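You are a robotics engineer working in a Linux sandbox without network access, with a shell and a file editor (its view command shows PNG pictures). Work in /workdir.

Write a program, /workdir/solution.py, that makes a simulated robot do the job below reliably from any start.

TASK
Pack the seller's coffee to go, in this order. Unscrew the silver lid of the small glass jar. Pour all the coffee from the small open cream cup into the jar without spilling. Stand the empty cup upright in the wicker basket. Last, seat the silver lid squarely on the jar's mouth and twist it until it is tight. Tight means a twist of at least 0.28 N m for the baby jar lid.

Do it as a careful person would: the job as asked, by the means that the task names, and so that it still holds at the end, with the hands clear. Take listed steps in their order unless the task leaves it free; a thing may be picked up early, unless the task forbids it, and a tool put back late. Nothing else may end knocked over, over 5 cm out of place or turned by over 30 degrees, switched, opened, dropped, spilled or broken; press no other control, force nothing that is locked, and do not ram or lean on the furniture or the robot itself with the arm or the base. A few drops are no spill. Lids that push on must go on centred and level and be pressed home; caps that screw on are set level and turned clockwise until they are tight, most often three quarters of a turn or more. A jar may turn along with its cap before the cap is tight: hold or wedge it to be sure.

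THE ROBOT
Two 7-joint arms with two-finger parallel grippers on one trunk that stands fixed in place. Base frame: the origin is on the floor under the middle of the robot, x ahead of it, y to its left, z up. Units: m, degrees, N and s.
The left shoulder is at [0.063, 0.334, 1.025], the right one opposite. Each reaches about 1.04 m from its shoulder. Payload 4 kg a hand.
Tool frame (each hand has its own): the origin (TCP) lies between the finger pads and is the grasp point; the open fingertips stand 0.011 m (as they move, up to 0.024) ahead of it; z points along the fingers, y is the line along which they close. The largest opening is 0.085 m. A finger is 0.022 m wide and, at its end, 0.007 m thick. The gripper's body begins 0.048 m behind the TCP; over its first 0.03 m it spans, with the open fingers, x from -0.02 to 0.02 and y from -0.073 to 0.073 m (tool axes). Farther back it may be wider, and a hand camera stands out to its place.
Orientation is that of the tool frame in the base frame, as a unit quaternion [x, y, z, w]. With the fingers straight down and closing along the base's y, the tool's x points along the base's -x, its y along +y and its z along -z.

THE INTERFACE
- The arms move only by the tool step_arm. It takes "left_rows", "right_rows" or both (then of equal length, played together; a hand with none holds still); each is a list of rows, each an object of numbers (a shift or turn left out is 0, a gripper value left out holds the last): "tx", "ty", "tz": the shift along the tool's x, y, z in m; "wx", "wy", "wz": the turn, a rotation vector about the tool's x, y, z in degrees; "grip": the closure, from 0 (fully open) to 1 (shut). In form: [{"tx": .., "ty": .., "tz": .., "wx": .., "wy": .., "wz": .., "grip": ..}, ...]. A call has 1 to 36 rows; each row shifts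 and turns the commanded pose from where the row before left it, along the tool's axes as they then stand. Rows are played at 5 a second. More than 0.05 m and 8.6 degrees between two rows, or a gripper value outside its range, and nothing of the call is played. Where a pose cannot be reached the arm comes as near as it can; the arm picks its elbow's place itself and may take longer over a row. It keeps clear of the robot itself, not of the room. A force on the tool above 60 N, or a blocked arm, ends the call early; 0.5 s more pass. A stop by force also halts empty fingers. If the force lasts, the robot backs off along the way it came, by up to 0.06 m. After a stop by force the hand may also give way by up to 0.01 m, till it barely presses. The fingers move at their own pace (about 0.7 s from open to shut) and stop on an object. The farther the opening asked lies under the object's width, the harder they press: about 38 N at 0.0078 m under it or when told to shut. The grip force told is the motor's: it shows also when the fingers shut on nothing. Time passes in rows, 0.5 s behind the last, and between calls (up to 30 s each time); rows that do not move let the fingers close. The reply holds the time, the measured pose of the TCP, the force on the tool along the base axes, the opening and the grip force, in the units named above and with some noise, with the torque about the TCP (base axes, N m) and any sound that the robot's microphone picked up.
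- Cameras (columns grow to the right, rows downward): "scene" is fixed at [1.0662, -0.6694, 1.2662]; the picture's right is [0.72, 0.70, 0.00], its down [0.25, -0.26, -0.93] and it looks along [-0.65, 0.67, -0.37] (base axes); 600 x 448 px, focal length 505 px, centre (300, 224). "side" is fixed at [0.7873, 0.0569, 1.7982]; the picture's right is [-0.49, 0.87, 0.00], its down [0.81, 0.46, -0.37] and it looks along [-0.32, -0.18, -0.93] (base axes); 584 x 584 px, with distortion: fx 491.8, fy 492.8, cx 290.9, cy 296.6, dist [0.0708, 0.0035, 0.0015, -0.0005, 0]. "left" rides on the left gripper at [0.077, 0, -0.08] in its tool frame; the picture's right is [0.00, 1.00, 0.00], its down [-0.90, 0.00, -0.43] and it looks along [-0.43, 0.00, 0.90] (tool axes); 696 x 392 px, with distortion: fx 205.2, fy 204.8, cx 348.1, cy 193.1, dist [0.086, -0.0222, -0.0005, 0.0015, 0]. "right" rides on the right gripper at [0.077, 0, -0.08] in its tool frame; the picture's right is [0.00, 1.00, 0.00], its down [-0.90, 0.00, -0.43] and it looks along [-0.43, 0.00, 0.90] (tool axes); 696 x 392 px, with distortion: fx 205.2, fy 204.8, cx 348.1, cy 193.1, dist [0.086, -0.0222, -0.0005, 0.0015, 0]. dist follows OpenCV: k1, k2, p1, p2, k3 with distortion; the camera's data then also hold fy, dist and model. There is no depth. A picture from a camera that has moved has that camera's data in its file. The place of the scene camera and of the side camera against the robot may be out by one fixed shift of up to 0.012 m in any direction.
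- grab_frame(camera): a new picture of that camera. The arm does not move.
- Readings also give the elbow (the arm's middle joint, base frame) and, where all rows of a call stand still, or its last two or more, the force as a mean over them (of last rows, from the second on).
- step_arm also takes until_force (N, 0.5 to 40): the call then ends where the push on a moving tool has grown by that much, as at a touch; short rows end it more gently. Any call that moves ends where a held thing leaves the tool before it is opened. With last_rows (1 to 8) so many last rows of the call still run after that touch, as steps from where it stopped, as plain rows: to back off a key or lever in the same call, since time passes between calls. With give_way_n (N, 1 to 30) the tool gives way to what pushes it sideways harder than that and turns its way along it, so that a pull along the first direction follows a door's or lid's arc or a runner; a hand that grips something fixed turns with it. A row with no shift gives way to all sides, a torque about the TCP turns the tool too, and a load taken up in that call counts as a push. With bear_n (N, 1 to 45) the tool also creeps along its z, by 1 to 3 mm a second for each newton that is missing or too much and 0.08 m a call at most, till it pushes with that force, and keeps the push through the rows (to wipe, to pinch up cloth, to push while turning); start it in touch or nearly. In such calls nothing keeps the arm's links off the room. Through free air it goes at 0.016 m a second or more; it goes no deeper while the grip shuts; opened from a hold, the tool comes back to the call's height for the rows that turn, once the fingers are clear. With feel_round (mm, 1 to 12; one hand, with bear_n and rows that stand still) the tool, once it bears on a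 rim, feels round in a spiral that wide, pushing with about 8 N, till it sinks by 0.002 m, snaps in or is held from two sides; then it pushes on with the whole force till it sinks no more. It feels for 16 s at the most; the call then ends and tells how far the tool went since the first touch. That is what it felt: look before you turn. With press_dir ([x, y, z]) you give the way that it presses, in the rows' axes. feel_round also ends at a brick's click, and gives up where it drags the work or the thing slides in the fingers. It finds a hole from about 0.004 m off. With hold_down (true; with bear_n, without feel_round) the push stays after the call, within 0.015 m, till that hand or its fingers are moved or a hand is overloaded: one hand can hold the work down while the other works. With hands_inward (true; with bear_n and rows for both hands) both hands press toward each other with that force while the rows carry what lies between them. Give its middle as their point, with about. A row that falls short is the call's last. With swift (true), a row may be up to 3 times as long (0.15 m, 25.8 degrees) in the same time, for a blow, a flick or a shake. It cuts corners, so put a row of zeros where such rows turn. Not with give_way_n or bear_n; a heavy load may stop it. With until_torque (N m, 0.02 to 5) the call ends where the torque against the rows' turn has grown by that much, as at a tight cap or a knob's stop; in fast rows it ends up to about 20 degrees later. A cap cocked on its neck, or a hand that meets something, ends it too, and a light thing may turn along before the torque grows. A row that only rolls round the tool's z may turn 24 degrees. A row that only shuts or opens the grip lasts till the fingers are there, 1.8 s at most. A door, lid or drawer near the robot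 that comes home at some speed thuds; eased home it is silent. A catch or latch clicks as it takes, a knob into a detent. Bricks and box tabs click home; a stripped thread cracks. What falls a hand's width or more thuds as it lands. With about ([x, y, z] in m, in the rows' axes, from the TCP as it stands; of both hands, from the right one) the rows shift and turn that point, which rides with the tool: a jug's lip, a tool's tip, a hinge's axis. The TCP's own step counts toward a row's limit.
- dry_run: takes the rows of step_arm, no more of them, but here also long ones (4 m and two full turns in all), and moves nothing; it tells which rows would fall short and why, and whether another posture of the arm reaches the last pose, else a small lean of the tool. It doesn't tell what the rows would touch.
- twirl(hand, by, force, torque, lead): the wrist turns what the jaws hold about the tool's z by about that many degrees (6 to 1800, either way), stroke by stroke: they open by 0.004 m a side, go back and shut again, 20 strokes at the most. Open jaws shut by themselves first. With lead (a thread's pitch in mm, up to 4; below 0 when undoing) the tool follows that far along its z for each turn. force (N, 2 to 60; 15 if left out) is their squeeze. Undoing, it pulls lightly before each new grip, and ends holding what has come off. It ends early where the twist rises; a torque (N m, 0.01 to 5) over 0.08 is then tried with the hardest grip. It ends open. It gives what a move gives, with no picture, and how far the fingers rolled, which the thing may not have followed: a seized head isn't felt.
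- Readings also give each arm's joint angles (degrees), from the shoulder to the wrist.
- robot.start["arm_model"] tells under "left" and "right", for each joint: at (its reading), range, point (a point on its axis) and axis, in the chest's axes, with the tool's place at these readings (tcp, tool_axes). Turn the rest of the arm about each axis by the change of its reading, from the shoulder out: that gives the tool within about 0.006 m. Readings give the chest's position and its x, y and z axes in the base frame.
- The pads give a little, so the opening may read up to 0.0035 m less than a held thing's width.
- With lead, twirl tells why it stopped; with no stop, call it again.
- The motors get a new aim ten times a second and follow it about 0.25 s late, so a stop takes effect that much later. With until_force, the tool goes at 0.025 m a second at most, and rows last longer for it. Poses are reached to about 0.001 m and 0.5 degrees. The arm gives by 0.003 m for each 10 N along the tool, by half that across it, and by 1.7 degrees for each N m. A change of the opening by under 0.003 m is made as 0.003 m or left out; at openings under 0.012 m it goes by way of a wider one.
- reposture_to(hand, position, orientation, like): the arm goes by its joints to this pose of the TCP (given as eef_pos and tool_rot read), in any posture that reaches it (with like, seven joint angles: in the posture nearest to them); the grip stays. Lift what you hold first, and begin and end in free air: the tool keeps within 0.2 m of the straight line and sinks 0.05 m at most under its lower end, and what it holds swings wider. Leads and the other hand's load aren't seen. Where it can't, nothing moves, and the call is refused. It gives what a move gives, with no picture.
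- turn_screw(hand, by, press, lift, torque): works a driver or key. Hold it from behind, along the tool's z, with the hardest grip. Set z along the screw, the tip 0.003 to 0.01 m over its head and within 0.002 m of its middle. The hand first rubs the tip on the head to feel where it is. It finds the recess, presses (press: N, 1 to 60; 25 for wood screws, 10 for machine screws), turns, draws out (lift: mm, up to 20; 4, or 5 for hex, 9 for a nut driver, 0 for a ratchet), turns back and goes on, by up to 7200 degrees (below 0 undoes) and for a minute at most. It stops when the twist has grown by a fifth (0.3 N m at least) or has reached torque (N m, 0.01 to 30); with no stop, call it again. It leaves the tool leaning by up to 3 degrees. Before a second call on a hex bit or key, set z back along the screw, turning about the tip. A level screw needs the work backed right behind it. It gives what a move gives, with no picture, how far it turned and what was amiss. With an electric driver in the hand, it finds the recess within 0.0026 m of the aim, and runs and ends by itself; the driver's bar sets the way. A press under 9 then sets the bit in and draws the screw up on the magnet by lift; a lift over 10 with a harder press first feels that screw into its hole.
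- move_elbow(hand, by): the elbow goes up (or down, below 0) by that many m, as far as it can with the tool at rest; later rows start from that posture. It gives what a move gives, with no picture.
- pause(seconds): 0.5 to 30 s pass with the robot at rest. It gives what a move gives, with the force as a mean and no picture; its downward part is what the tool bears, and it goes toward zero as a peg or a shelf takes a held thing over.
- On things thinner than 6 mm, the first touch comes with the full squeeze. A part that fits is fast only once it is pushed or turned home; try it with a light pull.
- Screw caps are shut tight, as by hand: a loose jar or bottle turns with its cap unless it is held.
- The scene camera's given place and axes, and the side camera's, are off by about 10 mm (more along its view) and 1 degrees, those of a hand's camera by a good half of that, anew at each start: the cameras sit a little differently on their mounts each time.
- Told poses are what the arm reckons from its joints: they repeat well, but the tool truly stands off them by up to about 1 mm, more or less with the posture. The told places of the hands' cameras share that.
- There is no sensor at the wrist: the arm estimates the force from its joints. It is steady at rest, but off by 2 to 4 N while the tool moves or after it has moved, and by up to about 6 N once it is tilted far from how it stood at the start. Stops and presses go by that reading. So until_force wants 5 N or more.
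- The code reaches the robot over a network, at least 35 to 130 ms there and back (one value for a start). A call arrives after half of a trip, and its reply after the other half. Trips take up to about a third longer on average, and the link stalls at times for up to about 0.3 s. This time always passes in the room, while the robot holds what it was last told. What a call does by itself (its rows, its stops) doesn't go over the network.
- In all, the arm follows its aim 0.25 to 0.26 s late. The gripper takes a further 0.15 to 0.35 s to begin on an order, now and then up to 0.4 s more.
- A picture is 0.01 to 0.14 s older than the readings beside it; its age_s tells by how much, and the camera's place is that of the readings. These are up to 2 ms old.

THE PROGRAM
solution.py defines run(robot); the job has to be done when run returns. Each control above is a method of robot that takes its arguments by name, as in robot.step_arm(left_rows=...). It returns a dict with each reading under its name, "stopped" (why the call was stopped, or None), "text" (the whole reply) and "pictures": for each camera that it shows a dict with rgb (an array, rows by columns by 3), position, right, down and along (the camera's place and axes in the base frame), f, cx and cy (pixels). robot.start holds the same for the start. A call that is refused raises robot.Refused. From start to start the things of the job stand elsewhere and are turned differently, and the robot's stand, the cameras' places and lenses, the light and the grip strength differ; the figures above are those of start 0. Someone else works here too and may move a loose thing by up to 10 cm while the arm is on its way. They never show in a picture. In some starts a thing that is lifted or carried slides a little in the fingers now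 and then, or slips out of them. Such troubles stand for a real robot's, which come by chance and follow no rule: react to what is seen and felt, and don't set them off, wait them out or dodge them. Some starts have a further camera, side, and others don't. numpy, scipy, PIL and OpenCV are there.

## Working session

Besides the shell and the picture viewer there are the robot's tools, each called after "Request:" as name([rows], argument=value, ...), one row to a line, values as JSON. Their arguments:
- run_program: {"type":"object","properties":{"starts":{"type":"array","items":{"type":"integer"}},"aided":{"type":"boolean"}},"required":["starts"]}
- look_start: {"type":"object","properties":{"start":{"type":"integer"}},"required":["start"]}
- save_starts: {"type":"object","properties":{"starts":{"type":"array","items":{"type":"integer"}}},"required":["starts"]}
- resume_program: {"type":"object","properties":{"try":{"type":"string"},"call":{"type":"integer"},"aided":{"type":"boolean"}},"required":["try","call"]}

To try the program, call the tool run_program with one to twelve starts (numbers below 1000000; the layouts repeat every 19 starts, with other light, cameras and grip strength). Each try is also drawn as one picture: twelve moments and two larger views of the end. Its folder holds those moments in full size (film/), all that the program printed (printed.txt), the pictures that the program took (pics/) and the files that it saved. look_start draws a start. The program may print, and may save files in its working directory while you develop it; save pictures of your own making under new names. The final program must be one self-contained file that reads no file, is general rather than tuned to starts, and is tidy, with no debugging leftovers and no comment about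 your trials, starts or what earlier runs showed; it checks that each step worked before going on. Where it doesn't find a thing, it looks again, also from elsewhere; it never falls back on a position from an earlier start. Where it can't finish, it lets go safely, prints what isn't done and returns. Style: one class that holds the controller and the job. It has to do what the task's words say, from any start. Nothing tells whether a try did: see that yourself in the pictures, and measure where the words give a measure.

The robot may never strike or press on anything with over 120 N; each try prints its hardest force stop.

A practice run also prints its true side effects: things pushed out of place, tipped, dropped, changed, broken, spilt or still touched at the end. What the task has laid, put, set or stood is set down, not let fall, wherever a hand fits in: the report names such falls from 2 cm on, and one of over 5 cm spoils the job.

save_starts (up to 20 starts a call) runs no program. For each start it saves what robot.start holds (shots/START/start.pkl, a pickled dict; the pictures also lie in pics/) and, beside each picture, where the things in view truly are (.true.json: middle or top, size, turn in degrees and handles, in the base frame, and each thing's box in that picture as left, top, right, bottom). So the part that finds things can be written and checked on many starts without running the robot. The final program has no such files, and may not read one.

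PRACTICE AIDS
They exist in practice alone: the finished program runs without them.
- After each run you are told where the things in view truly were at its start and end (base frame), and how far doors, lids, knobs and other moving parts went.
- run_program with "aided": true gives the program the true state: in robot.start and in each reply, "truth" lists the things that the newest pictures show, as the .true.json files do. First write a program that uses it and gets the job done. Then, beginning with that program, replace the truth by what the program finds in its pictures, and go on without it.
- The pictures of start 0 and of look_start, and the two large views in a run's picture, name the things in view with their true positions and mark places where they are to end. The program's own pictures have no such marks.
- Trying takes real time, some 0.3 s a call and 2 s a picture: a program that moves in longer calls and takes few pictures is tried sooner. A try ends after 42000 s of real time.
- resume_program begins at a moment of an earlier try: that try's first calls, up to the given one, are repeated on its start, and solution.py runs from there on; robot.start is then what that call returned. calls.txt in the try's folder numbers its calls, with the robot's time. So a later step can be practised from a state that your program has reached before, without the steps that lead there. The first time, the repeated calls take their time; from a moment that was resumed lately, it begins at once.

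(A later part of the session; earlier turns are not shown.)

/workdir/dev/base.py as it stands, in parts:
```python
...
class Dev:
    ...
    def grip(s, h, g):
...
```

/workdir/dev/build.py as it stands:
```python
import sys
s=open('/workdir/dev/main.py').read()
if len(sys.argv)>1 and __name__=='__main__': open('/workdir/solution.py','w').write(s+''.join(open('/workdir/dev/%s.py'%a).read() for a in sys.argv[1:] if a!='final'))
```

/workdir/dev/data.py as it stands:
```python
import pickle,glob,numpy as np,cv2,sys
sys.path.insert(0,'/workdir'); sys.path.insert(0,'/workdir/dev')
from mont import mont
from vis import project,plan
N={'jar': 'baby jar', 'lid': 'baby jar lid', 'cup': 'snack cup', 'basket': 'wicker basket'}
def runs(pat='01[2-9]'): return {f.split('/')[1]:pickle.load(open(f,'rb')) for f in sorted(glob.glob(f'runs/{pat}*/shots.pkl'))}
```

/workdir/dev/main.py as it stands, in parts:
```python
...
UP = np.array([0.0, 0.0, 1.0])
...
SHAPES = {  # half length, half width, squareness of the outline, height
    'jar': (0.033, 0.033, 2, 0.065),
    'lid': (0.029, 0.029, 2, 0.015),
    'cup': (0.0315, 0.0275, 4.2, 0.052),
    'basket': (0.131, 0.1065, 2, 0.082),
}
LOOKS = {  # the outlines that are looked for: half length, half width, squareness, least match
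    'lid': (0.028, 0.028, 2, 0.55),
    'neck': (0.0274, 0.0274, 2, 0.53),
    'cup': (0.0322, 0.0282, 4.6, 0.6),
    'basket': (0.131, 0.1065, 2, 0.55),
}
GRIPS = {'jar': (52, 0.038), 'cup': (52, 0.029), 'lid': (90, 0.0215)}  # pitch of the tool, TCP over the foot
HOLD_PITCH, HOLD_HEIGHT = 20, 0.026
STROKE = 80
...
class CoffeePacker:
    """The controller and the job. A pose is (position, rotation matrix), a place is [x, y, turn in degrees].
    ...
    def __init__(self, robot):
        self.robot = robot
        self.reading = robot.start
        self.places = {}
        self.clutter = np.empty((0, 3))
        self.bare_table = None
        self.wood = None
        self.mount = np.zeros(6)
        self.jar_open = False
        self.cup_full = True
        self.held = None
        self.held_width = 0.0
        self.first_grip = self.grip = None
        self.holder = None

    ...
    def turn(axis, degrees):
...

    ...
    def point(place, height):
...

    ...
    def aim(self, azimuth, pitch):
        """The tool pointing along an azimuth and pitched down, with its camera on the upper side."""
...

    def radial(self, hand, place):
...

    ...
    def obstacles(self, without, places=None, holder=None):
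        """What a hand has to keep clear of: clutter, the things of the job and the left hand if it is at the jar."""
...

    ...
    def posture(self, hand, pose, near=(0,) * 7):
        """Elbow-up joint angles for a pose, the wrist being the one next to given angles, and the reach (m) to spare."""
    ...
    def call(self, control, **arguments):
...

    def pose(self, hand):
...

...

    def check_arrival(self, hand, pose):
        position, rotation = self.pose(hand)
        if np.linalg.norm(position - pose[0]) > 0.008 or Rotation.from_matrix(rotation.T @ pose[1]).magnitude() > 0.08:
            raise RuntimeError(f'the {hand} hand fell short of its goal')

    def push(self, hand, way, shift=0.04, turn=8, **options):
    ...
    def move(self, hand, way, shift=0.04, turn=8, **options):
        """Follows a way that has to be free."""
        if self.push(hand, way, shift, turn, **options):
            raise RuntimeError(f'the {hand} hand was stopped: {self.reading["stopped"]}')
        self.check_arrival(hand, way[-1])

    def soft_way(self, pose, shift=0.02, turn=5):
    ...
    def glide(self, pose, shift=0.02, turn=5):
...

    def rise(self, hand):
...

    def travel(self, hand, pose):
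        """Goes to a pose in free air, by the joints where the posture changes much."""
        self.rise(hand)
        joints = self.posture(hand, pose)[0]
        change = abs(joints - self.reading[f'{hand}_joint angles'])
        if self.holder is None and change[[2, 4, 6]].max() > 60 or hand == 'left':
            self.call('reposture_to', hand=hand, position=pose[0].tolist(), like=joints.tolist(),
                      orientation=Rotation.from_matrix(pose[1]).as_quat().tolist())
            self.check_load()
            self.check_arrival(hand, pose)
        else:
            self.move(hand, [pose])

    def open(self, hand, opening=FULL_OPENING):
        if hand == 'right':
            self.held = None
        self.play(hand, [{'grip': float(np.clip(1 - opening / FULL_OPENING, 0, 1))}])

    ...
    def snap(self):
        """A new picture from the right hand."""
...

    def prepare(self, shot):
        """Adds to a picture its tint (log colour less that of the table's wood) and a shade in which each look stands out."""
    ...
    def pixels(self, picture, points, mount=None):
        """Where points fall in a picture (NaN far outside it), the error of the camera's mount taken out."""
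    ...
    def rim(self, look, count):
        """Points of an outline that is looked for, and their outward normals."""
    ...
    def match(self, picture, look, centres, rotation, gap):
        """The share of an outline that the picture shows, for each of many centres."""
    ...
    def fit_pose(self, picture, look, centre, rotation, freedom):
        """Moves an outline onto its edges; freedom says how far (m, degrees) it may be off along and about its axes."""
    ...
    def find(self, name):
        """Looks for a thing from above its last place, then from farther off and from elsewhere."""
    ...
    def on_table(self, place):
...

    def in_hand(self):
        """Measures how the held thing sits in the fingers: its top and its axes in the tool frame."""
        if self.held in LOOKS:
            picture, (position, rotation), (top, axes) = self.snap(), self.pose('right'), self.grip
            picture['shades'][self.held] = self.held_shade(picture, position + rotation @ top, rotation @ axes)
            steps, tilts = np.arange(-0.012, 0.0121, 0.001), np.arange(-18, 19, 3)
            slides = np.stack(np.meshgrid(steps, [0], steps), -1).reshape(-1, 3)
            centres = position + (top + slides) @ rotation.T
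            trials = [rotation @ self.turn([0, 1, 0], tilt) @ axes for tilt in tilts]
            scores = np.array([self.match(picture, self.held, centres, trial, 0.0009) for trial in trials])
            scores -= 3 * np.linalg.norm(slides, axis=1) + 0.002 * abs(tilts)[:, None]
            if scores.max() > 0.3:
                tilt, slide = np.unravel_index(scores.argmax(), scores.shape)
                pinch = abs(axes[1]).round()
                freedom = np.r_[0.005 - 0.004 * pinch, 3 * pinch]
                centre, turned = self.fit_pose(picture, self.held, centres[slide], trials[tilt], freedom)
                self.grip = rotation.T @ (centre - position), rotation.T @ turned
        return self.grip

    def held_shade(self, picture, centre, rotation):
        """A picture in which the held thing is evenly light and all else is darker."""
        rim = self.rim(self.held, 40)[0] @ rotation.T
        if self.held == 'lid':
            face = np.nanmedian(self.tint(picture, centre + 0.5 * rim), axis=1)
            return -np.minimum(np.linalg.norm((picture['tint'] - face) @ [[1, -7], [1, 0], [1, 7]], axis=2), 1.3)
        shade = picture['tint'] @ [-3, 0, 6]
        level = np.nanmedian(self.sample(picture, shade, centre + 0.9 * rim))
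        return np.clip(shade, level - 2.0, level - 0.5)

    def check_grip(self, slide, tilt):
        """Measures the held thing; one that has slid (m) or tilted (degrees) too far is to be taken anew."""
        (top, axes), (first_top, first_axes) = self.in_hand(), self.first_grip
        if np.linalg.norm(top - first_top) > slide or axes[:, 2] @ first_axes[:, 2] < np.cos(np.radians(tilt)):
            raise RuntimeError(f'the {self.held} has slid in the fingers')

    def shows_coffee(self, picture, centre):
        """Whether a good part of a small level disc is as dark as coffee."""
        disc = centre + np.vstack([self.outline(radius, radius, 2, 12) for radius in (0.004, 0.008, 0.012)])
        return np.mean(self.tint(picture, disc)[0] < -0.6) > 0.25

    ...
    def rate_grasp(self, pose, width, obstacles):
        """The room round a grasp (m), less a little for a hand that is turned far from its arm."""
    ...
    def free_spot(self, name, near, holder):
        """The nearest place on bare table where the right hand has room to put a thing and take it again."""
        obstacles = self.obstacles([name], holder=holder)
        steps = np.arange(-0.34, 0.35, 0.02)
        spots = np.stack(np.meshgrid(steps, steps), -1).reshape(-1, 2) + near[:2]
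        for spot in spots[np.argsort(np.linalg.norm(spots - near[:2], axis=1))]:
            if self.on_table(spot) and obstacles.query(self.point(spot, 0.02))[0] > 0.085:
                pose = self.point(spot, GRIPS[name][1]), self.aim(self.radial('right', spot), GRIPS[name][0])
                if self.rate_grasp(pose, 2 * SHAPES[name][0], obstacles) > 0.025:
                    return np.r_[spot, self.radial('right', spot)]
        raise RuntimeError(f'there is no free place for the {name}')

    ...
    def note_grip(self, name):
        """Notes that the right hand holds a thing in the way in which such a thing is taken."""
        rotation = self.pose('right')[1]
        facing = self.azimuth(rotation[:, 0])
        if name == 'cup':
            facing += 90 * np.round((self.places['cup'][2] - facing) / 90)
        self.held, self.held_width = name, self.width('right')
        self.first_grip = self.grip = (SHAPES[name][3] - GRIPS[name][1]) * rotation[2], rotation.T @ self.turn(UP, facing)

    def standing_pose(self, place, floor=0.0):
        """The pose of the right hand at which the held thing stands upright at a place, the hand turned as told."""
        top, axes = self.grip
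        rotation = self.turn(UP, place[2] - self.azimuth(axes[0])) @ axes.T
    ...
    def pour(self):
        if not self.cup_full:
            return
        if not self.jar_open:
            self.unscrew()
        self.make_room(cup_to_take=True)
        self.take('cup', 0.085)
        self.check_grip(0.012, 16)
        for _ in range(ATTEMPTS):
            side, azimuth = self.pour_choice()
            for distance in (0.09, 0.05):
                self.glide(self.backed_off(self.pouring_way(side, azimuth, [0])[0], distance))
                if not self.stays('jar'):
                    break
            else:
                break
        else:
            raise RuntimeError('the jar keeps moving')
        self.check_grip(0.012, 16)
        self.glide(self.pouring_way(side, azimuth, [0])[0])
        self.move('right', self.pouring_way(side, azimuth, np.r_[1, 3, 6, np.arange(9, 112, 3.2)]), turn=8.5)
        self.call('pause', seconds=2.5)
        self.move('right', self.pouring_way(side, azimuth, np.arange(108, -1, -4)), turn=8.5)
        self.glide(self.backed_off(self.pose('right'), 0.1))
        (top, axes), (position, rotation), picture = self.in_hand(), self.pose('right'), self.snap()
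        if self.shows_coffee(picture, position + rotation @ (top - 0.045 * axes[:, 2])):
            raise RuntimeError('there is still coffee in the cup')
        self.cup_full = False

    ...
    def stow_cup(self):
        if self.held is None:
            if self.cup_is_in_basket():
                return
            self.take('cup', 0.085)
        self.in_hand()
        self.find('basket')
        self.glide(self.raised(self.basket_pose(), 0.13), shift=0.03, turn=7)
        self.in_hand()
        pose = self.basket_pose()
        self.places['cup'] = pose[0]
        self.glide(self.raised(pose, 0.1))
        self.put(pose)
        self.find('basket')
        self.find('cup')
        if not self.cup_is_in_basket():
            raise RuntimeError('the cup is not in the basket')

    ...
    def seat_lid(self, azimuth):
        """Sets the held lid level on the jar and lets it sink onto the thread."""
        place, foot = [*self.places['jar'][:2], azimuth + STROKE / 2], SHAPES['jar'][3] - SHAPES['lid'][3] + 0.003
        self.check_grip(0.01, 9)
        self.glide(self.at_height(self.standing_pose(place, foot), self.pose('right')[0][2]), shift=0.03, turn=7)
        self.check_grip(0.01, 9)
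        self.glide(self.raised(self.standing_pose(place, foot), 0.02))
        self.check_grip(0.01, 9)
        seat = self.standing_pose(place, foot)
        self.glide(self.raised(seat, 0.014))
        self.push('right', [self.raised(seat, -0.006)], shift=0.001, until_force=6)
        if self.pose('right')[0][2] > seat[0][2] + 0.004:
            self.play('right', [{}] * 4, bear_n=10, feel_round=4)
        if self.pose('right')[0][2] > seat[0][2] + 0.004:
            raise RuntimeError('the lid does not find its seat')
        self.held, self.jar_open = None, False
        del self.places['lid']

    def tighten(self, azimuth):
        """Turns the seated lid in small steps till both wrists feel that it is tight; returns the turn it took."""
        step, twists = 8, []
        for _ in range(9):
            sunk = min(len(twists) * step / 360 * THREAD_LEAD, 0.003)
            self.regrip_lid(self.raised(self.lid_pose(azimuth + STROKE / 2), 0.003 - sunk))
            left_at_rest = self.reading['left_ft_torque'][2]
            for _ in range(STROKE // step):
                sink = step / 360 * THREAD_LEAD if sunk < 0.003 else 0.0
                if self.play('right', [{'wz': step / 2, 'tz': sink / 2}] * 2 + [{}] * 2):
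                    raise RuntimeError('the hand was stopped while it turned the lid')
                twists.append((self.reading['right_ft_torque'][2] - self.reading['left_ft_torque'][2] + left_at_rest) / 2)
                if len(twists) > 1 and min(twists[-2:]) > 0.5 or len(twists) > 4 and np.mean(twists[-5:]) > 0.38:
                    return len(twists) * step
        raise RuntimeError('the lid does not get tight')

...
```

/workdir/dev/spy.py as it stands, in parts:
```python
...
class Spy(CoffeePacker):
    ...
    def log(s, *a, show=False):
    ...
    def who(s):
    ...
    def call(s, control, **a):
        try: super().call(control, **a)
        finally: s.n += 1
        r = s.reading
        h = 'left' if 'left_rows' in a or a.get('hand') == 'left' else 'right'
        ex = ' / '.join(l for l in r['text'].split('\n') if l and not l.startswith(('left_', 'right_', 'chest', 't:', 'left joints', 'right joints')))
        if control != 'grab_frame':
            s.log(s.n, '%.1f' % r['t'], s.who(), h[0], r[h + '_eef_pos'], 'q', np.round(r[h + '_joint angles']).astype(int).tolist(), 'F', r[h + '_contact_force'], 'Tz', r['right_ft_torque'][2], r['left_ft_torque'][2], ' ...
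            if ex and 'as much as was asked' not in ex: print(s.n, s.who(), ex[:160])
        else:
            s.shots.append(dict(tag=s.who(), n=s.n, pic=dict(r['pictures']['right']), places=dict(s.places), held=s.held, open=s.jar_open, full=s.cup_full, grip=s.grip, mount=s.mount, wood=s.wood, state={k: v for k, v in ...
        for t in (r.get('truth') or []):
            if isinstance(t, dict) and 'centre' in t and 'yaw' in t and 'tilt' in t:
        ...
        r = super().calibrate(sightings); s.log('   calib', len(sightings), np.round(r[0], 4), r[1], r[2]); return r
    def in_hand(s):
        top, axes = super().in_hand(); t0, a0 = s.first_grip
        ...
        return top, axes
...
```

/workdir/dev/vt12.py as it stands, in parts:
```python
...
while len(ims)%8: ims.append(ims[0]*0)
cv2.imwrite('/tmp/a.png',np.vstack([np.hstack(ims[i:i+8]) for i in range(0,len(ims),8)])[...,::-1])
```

```bash
cd /workdir && cp dev/main.py dev/main_v3.py && python3 - <<'EOF'
s=open('dev/main.py').read()
a=s.index("    def in_hand(self):"); b=s.index("    def held_shade(")
s=s[:a]+'''    def seen_grip(self, picture, top, axes):
        """How the held thing seems to sit in the fingers, looked for round a guess: its top and axes in the tool frame."""
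        position, rotation = self.pose('right')
        picture['shades'][self.held] = self.held_shade(picture, position + rotation @ top, rotation @ axes)
        steps, tilts = np.arange(-0.012, 0.0121, 0.001), np.arange(-15, 16, 3)
        slides = np.stack(np.meshgrid(steps, [0], steps), -1).reshape(-1, 3)
        centres = position + (top + slides) @ rotation.T
        trials = [rotation @ self.turn([0, 1, 0], tilt) @ axes for tilt in tilts]
        scores = np.array([self.match(picture, self.held, centres, trial, 0.0009) for trial in trials])
        scores -= 3 * np.linalg.norm(slides, axis=1) + 0.004 * abs(tilts)[:, None]
        if scores.max() < 0.3:
            return top, axes
        tilt, slide = np.unravel_index(scores.argmax(), scores.shape)
        pinch = abs(axes[1]).round()
        freedom = np.r_[0.005 - 0.004 * pinch, 3 * pinch]
        centre, turned = self.fit_pose(picture, self.held, centres[slide], trials[tilt], freedom)
        return rotation.T @ (centre - position), rotation.T @ turned

    def in_hand(self):
        """Follows the held thing in the fingers by what has changed in the picture since it was taken."""
        if self.held in LOOKS:
            before = self.seen
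            self.seen = self.seen_grip(self.snap(), *(before or self.grip))
            if before:
                self.grip = self.grip[0] + self.seen[0] - before[0], self.seen[1] @ before[1].T @ self.grip[1]
        return self.grip

'''+s[b:]
s=s.replace("self.first_grip = self.grip = None","self.first_grip = self.grip = self.seen = None")
s=s.replace("""rotation.T @ self.turn(UP, facing)

""","""rotation.T @ self.turn(UP, facing)
        self.seen = None
        self.in_hand()

""")
open('dev/main.py','w').write(s)
EOF
cat > dev/vt13.py <<'EOF'
from data import *
import main, json
from scipy.spatial.transform import Rotation
class Rb: start={}
M=json.load(open('dev/mounts.json'))
E=[]
for k,sh in runs(sys.argv[1]).items():
    a=main.CoffeePacker(Rb); a.prepare(sh[0]['pic'])
    out=[]; last=None
    for s in sh:
        if s['held']!='cup': last=None; continue
        if 'truth' not in s or 'snack cup' not in s['truth']: continue
        a.mount=s.get('mount',np.array(M.get(k,[0]*6))); a.reading=s['state']; a.held='cup'
        p,Rm=a.pose('right'); t=s['truth']['snack cup']
        pitch=np.degrees(np.arcsin(-Rm[2,2]))
        if abs(Rm[2,1])>0.1 or t['tilt']>30: continue
        a.snap=lambda: a.prepare(s['pic'])
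        droop=t['tilt']-(pitch-52) if t['tilt']>0 else 0
        if last is None:
            a.places['cup']=np.array([0,0,t['yaw']]); a.note_grip('cup'); last=droop
        top,axes=a.in_hand(); t0,a0=a.first_grip
        tilt=-np.degrees(np.cross(a0[:,2],axes[:,2])[1])
        out.append('%.0f/%.0f'%(tilt,droop-last)); E.append(tilt-droop+last)
    print(k,*out)
print(np.round(np.percentile(E,[0,5,25,50,75,95,100]),1))
EOF
python3 dev/vt13.py '01[2-7]'
```

```text
012_start38 -0/0 2/2 2/2 2/2 3/2 3/2 -5/2 -5/2 -0/2
013_start30 -0/0 -1/0 -1/0 0/0
013_start34 2/0 4/0 8/0 9/0 9/1 9/1 8/1 7/1 7/1
013_start39 -3/0 -2/0 -2/0 -2/0
013_start40
013_start44 -0/0 -0/0 -1/0 -1/0 5/4 4/4 5/7 5/7 6/7
013_start45 -0/0 0/0 4/0 4/0 7/2 6/2 4/6 3/6 5/6
014_start46 -0/0 -1/0 -1/0 -0/0 4/6 5/6 7/7 5/7 4/7
014_start49 0/0 1/0 1/0 1/0 1/0 1/0 1/0 0/0 1/0
014_start51 1/0 0/0 0/0 1/0 1/0 2/0 -0/0 0/0 2/0
014_start56 -0/0 1/0 -1/0 0/0 9/4 14/7 8/13 4/13 5/12
014_start58 -0/0 -0/0 -0/0 -0/0 3/6 5/7 3/6 3/6 3/7
014_start59 -1/0 5/4 6/4 6/4 7/8 6/8 13/14 24/14 24/14
016_start60 0/0 0/0 0/0 -0/0 5/6 6/6 7/6 7/7 6/10
016_start61 0/0 1/-0 0/-0 1/-0 3/0 2/0 2/0 1/-0 1/0
017_start62 0/0 4/4 6/8 6/8 6/7 6/7 6/7 9/12 7/12
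017_start66 1/0 2/-0 1/-0 0/-0 2/-0 2/-0 2/-0 4/-0 -0/-0
017_start67 0/0 3/2 3/3 2/3 3/5 3/5 3/5 3/5 3/4 0/0 1/0 1/3
017_start69 -1/0 3/3 4/3 3/3 6/8 7/8 8/8 7/8 6/8 -2/0 0/0 0/4
[-8.1 -3.6 -1.2 -0.   0.9  6.2  9.7]
```

```bash
cd /workdir && cat > dev/vt14.py <<'EOF'
from data import *
import main, json
from scipy.spatial.transform import Rotation
class Rb: start={}
M=json.load(open('dev/mounts.json'))
ims=[]
for k,sh in runs('01[2-7]').items():
    if k[-2:] not in sys.argv[1:]: continue
    a=main.CoffeePacker(Rb); a.prepare(sh[0]['pic']); last=None; row=[]
    for s in sh:
        if s['held']!='cup': last=None; continue
        if 'truth' not in s or 'snack cup' not in s['truth']: continue
        a.mount=s.get('mount',np.array(M.get(k,[0]*6))); a.reading=s['state']; a.held='cup'
        p,Rm=a.pose('right'); t=s['truth']['snack cup']
        pitch=np.degrees(np.arcsin(-Rm[2,2]))
        if abs(Rm[2,1])>0.1 or t['tilt']>30: continue
        P=a.prepare(s['pic']); a.snap=lambda: P
        droop=t['tilt']-(pitch-52) if t['tilt']>0 else 0
        if last is None:
            a.places['cup']=np.array([0,0,t['yaw']]); a.note_grip('cup'); last=droop
        top,axes=a.in_hand(); t0,a0=a.first_grip
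        tilt=-np.degrees(np.cross(a0[:,2],axes[:,2])[1])
        st,sa=a.seen
        px=a.pixels(P,p+(st+a.rim('cup',40)[0]@sa.T)@Rm.T)
        c=np.nanmean(px,0).astype(int)
        im=cv2.resize(P['rgb'],None,fx=2,fy=2); shd=P['shades']['cup']; shd=cv2.resize(np.dstack([((shd-shd.min())/np.ptp(shd)*255).astype('u1')]*3),None,fx=2,fy=2)
        for q in px: cv2.circle(im,tuple((2*q+.5).astype(int)),1,(255,0,0),-1)
        cut=lambda i:np.ascontiguousarray(i[2*c[1]-150:2*c[1]+150,2*c[0]-160:2*c[0]+160])
        im=np.vstack([cut(im),cut(shd)]); cv2.putText(im,'%s %.0f/%.0f'%(k[-2:],tilt,droop-last),(5,15),0,.6,(255,255,0)); row.append(im)
    ims.append(np.hstack([row[i] for i in (0,2,4,6,7)]))
cv2.imwrite('/tmp/a.png',cv2.resize(np.vstack(ims),None,fx=.7,fy=.7,interpolation=cv2.INTER_AREA)[...,::-1])
EOF
python3 dev/vt14.py 34 56 59
```

```text
(no output)
```

View /tmp/a.png

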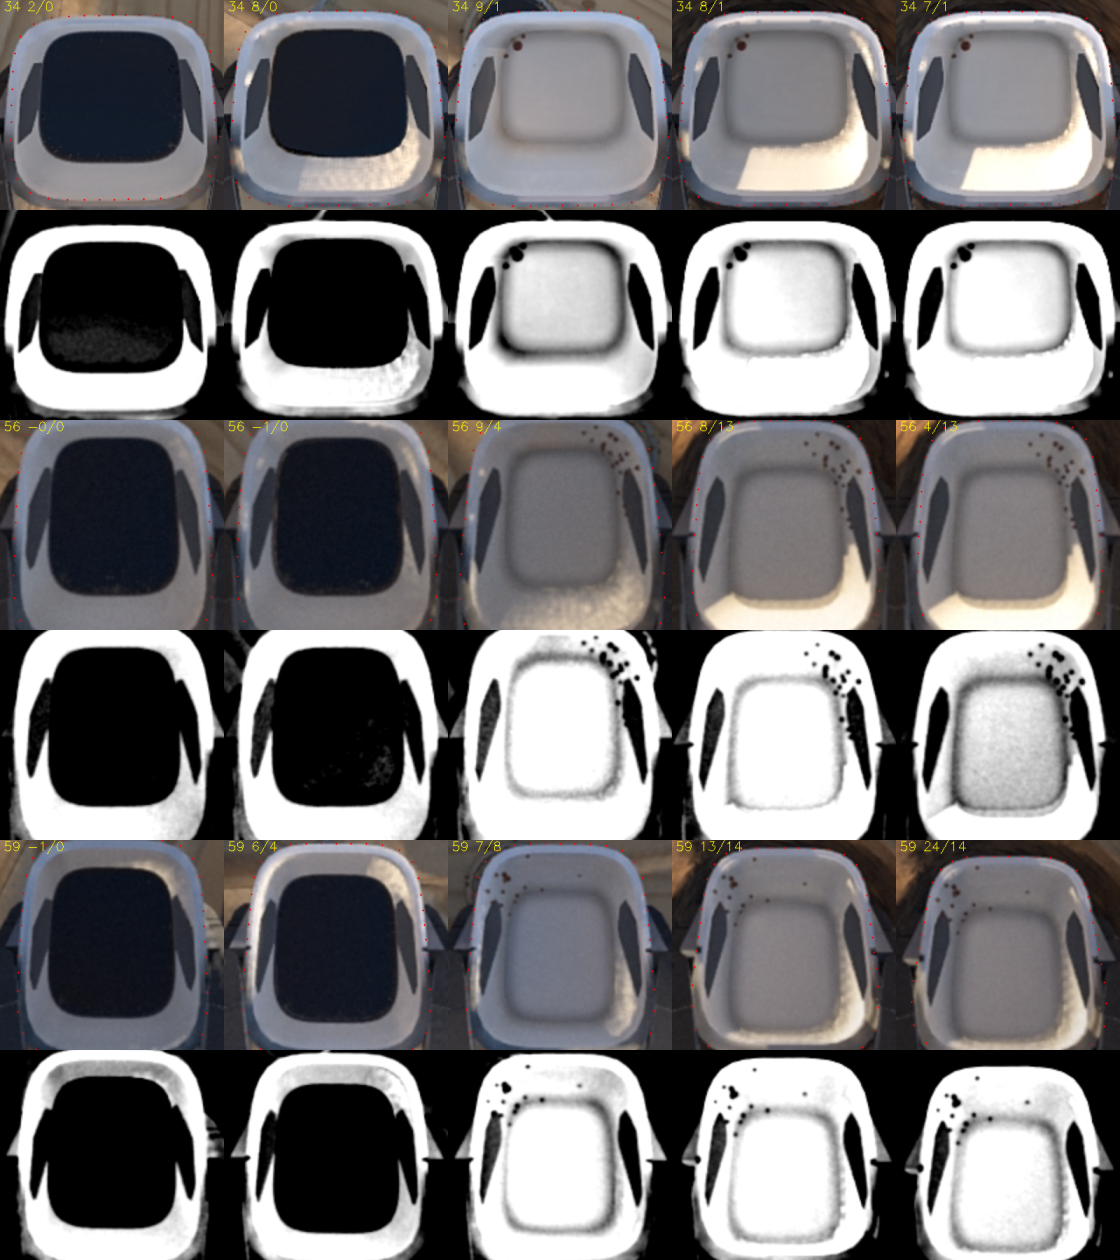

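```bash
cd /workdir && python3 - <<'EOF'
s=open('dev/main.py').read()
def rep(a,b,n=1):
    global s
    assert s.count(a)==n,(a,s.count(a)); s=s.replace(a,b)
a=s.index("    def in_hand(self):"); b=s.index("    def held_shade(")
s=s[:a]+'''    def follow_grip(self):
        """Tells how far (m, degrees) the held thing has slid and tilted since it was taken, and allows for that."""
        if self.held not in LOOKS:
            return 0.0, 0.0
        self.seen = self.seen_grip(self.snap(), *self.seen)
        slide = self.seen[0] - self.first_seen[0]
        tilt = Rotation.from_matrix(self.seen[1] @ self.first_seen[1].T).as_rotvec(degrees=True)[1]
        self.grip = self.first_grip[0] + slide, self.turn([0, 1, 0], np.clip(tilt, -8, 8)) @ self.first_grip[1]
        return np.linalg.norm(slide), abs(tilt)

'''+s[b:]
a=s.index("    def check_grip("); b=s.index("    def shows_coffee(")
s=s[:a]+'''    def check_grip(self):
        """A thing that has shifted too far in the fingers is to be set down and taken anew."""
        if np.greater(self.follow_grip(), MOST_SLIDE[self.held]).any():
            raise RuntimeError(f'the {self.held} has slid in the fingers')

'''+s[b:]
rep("HOLD_PITCH, HOLD_HEIGHT","MOST_SLIDE = {'cup': (0.013, 20), 'lid': (0.01, 9)}  # m and degrees in the fingers\nHOLD_PITCH, HOLD_HEIGHT")
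rep("self.check_grip(0.012, 16)","self.check_grip()",2)
rep("self.check_grip(0.01, 9)","self.check_grip()",3)
rep("self.first_grip = self.grip = self.seen = None","self.first_grip = self.grip = None\n        self.first_seen = self.seen = None")
rep("""        self.seen = None
        self.in_hand()
""","""        if name in LOOKS:
            self.first_seen = self.seen = self.seen_grip(self.snap(), *self.grip)
""")
rep("""        (top, axes), (position, rotation), picture = self.in_hand(), self.pose('right'), self.snap()
        if self.shows_coffee(picture, position + rotation @ (top - 0.045 * axes[:, 2])):""",
"""        self.follow_grip()
        (top, axes), (position, rotation) = self.grip, self.pose('right')
        if self.shows_coffee(self.snap(), position + rotation @ (top - 0.045 * axes[:, 2])):""")
rep("""        self.in_hand()
        self.find('basket')""","""        self.find('basket')""")
s=s.replace("self.in_hand()","self.follow_grip()")
a=s.index("    def travel("); b=s.index("    def open(")
s=s[:a]+'''    def travel(self, hand, pose):
        """Goes to a pose in free air: softly with a load, by the joints where the posture changes much."""
        self.rise(hand)
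        if hand == 'right' and self.held:
            self.glide(pose, shift=0.03, turn=7)
            return
        joints = self.posture(hand, pose)[0]
        change = abs(joints - self.reading[f'{hand}_joint angles'])
        if hand == 'left' or self.holder is None and change[[2, 4, 6]].max() > 60:
            with suppress(RuntimeError):
                self.call('reposture_to', hand=hand, position=pose[0].tolist(), like=joints.tolist(),
                          orientation=Rotation.from_matrix(pose[1]).as_quat().tolist())
        if not self.arrived(hand, pose):
            self.move(hand, [pose])

'''+s[b:]
rep("""    def check_arrival(self, hand, pose):
        position, rotation = self.pose(hand)
        if np.linalg.norm(position - pose[0]) > 0.008 or Rotation.from_matrix(rotation.T @ pose[1]).magnitude() > 0.08:
            raise RuntimeError(f'the {hand} hand fell short of its goal')
""","""    def arrived(self, hand, pose):
        position, rotation = self.pose(hand)
        return np.linalg.norm(position - pose[0]) < 0.008 and Rotation.from_matrix(rotation.T @ pose[1]).magnitude() < 0.08
""")
rep("""        self.check_arrival(hand, way[-1])
""","""        if not self.arrived(hand, way[-1]):
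            raise RuntimeError(f'the {hand} hand fell short of its goal')
""")
a=s.index("        for spot in spots[np.argsort("); b=s.index("        raise RuntimeError(f'there is no free place")
s=s[:a]+'''        spots = [spot for spot in spots[np.argsort(np.linalg.norm(spots - near[:2], axis=1))] if self.on_table(spot)]
        for apart, room in ((0.085, 0.025), (0.06, 0.014), (0.045, 0.005)):
            for spot in spots:
                pose = self.point(spot, GRIPS[name][1]), self.aim(self.radial('right', spot), GRIPS[name][0])
                if (obstacles.query(self.point(spot, 0.02))[0] > apart
                        and self.rate_grasp(pose, 2 * SHAPES[name][0], obstacles) > room):
                    return np.r_[spot, self.radial('right', spot)]
'''+s[b:]
open('dev/main.py','w').write(s)
s=open('dev/spy.py').read()
a=s.index("    def in_hand(s):"); b=s.index("    def tighten(")
s=s[:a]+'''    def follow_grip(s):
        r = super().follow_grip(); d = (s.grip[0] - s.first_grip[0]) * 1e3
        s.log('   in hand', s.held, s.n, np.round(d, 1), 'tilt %.1f' % r[1]); s.slid.append('%s%.0f/%.0f' % (s.held[0], r[0] * 1e3, r[1]))
        return r
'''+s[b:]
s=s.replace("if ex and 'as much as was asked' not in ex: print(s.n, s.who(), ex[:160])","if ex and 'as much as was asked' not in ex: print(s.n, s.who(), ex[:110])")
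open('dev/spy.py','w').write(s)
EOF
python3 dev/build.py spy && python3 -c "import solution" && grep -n "in_hand\|check_arrival" solution.py
```

```text
(no output)
```

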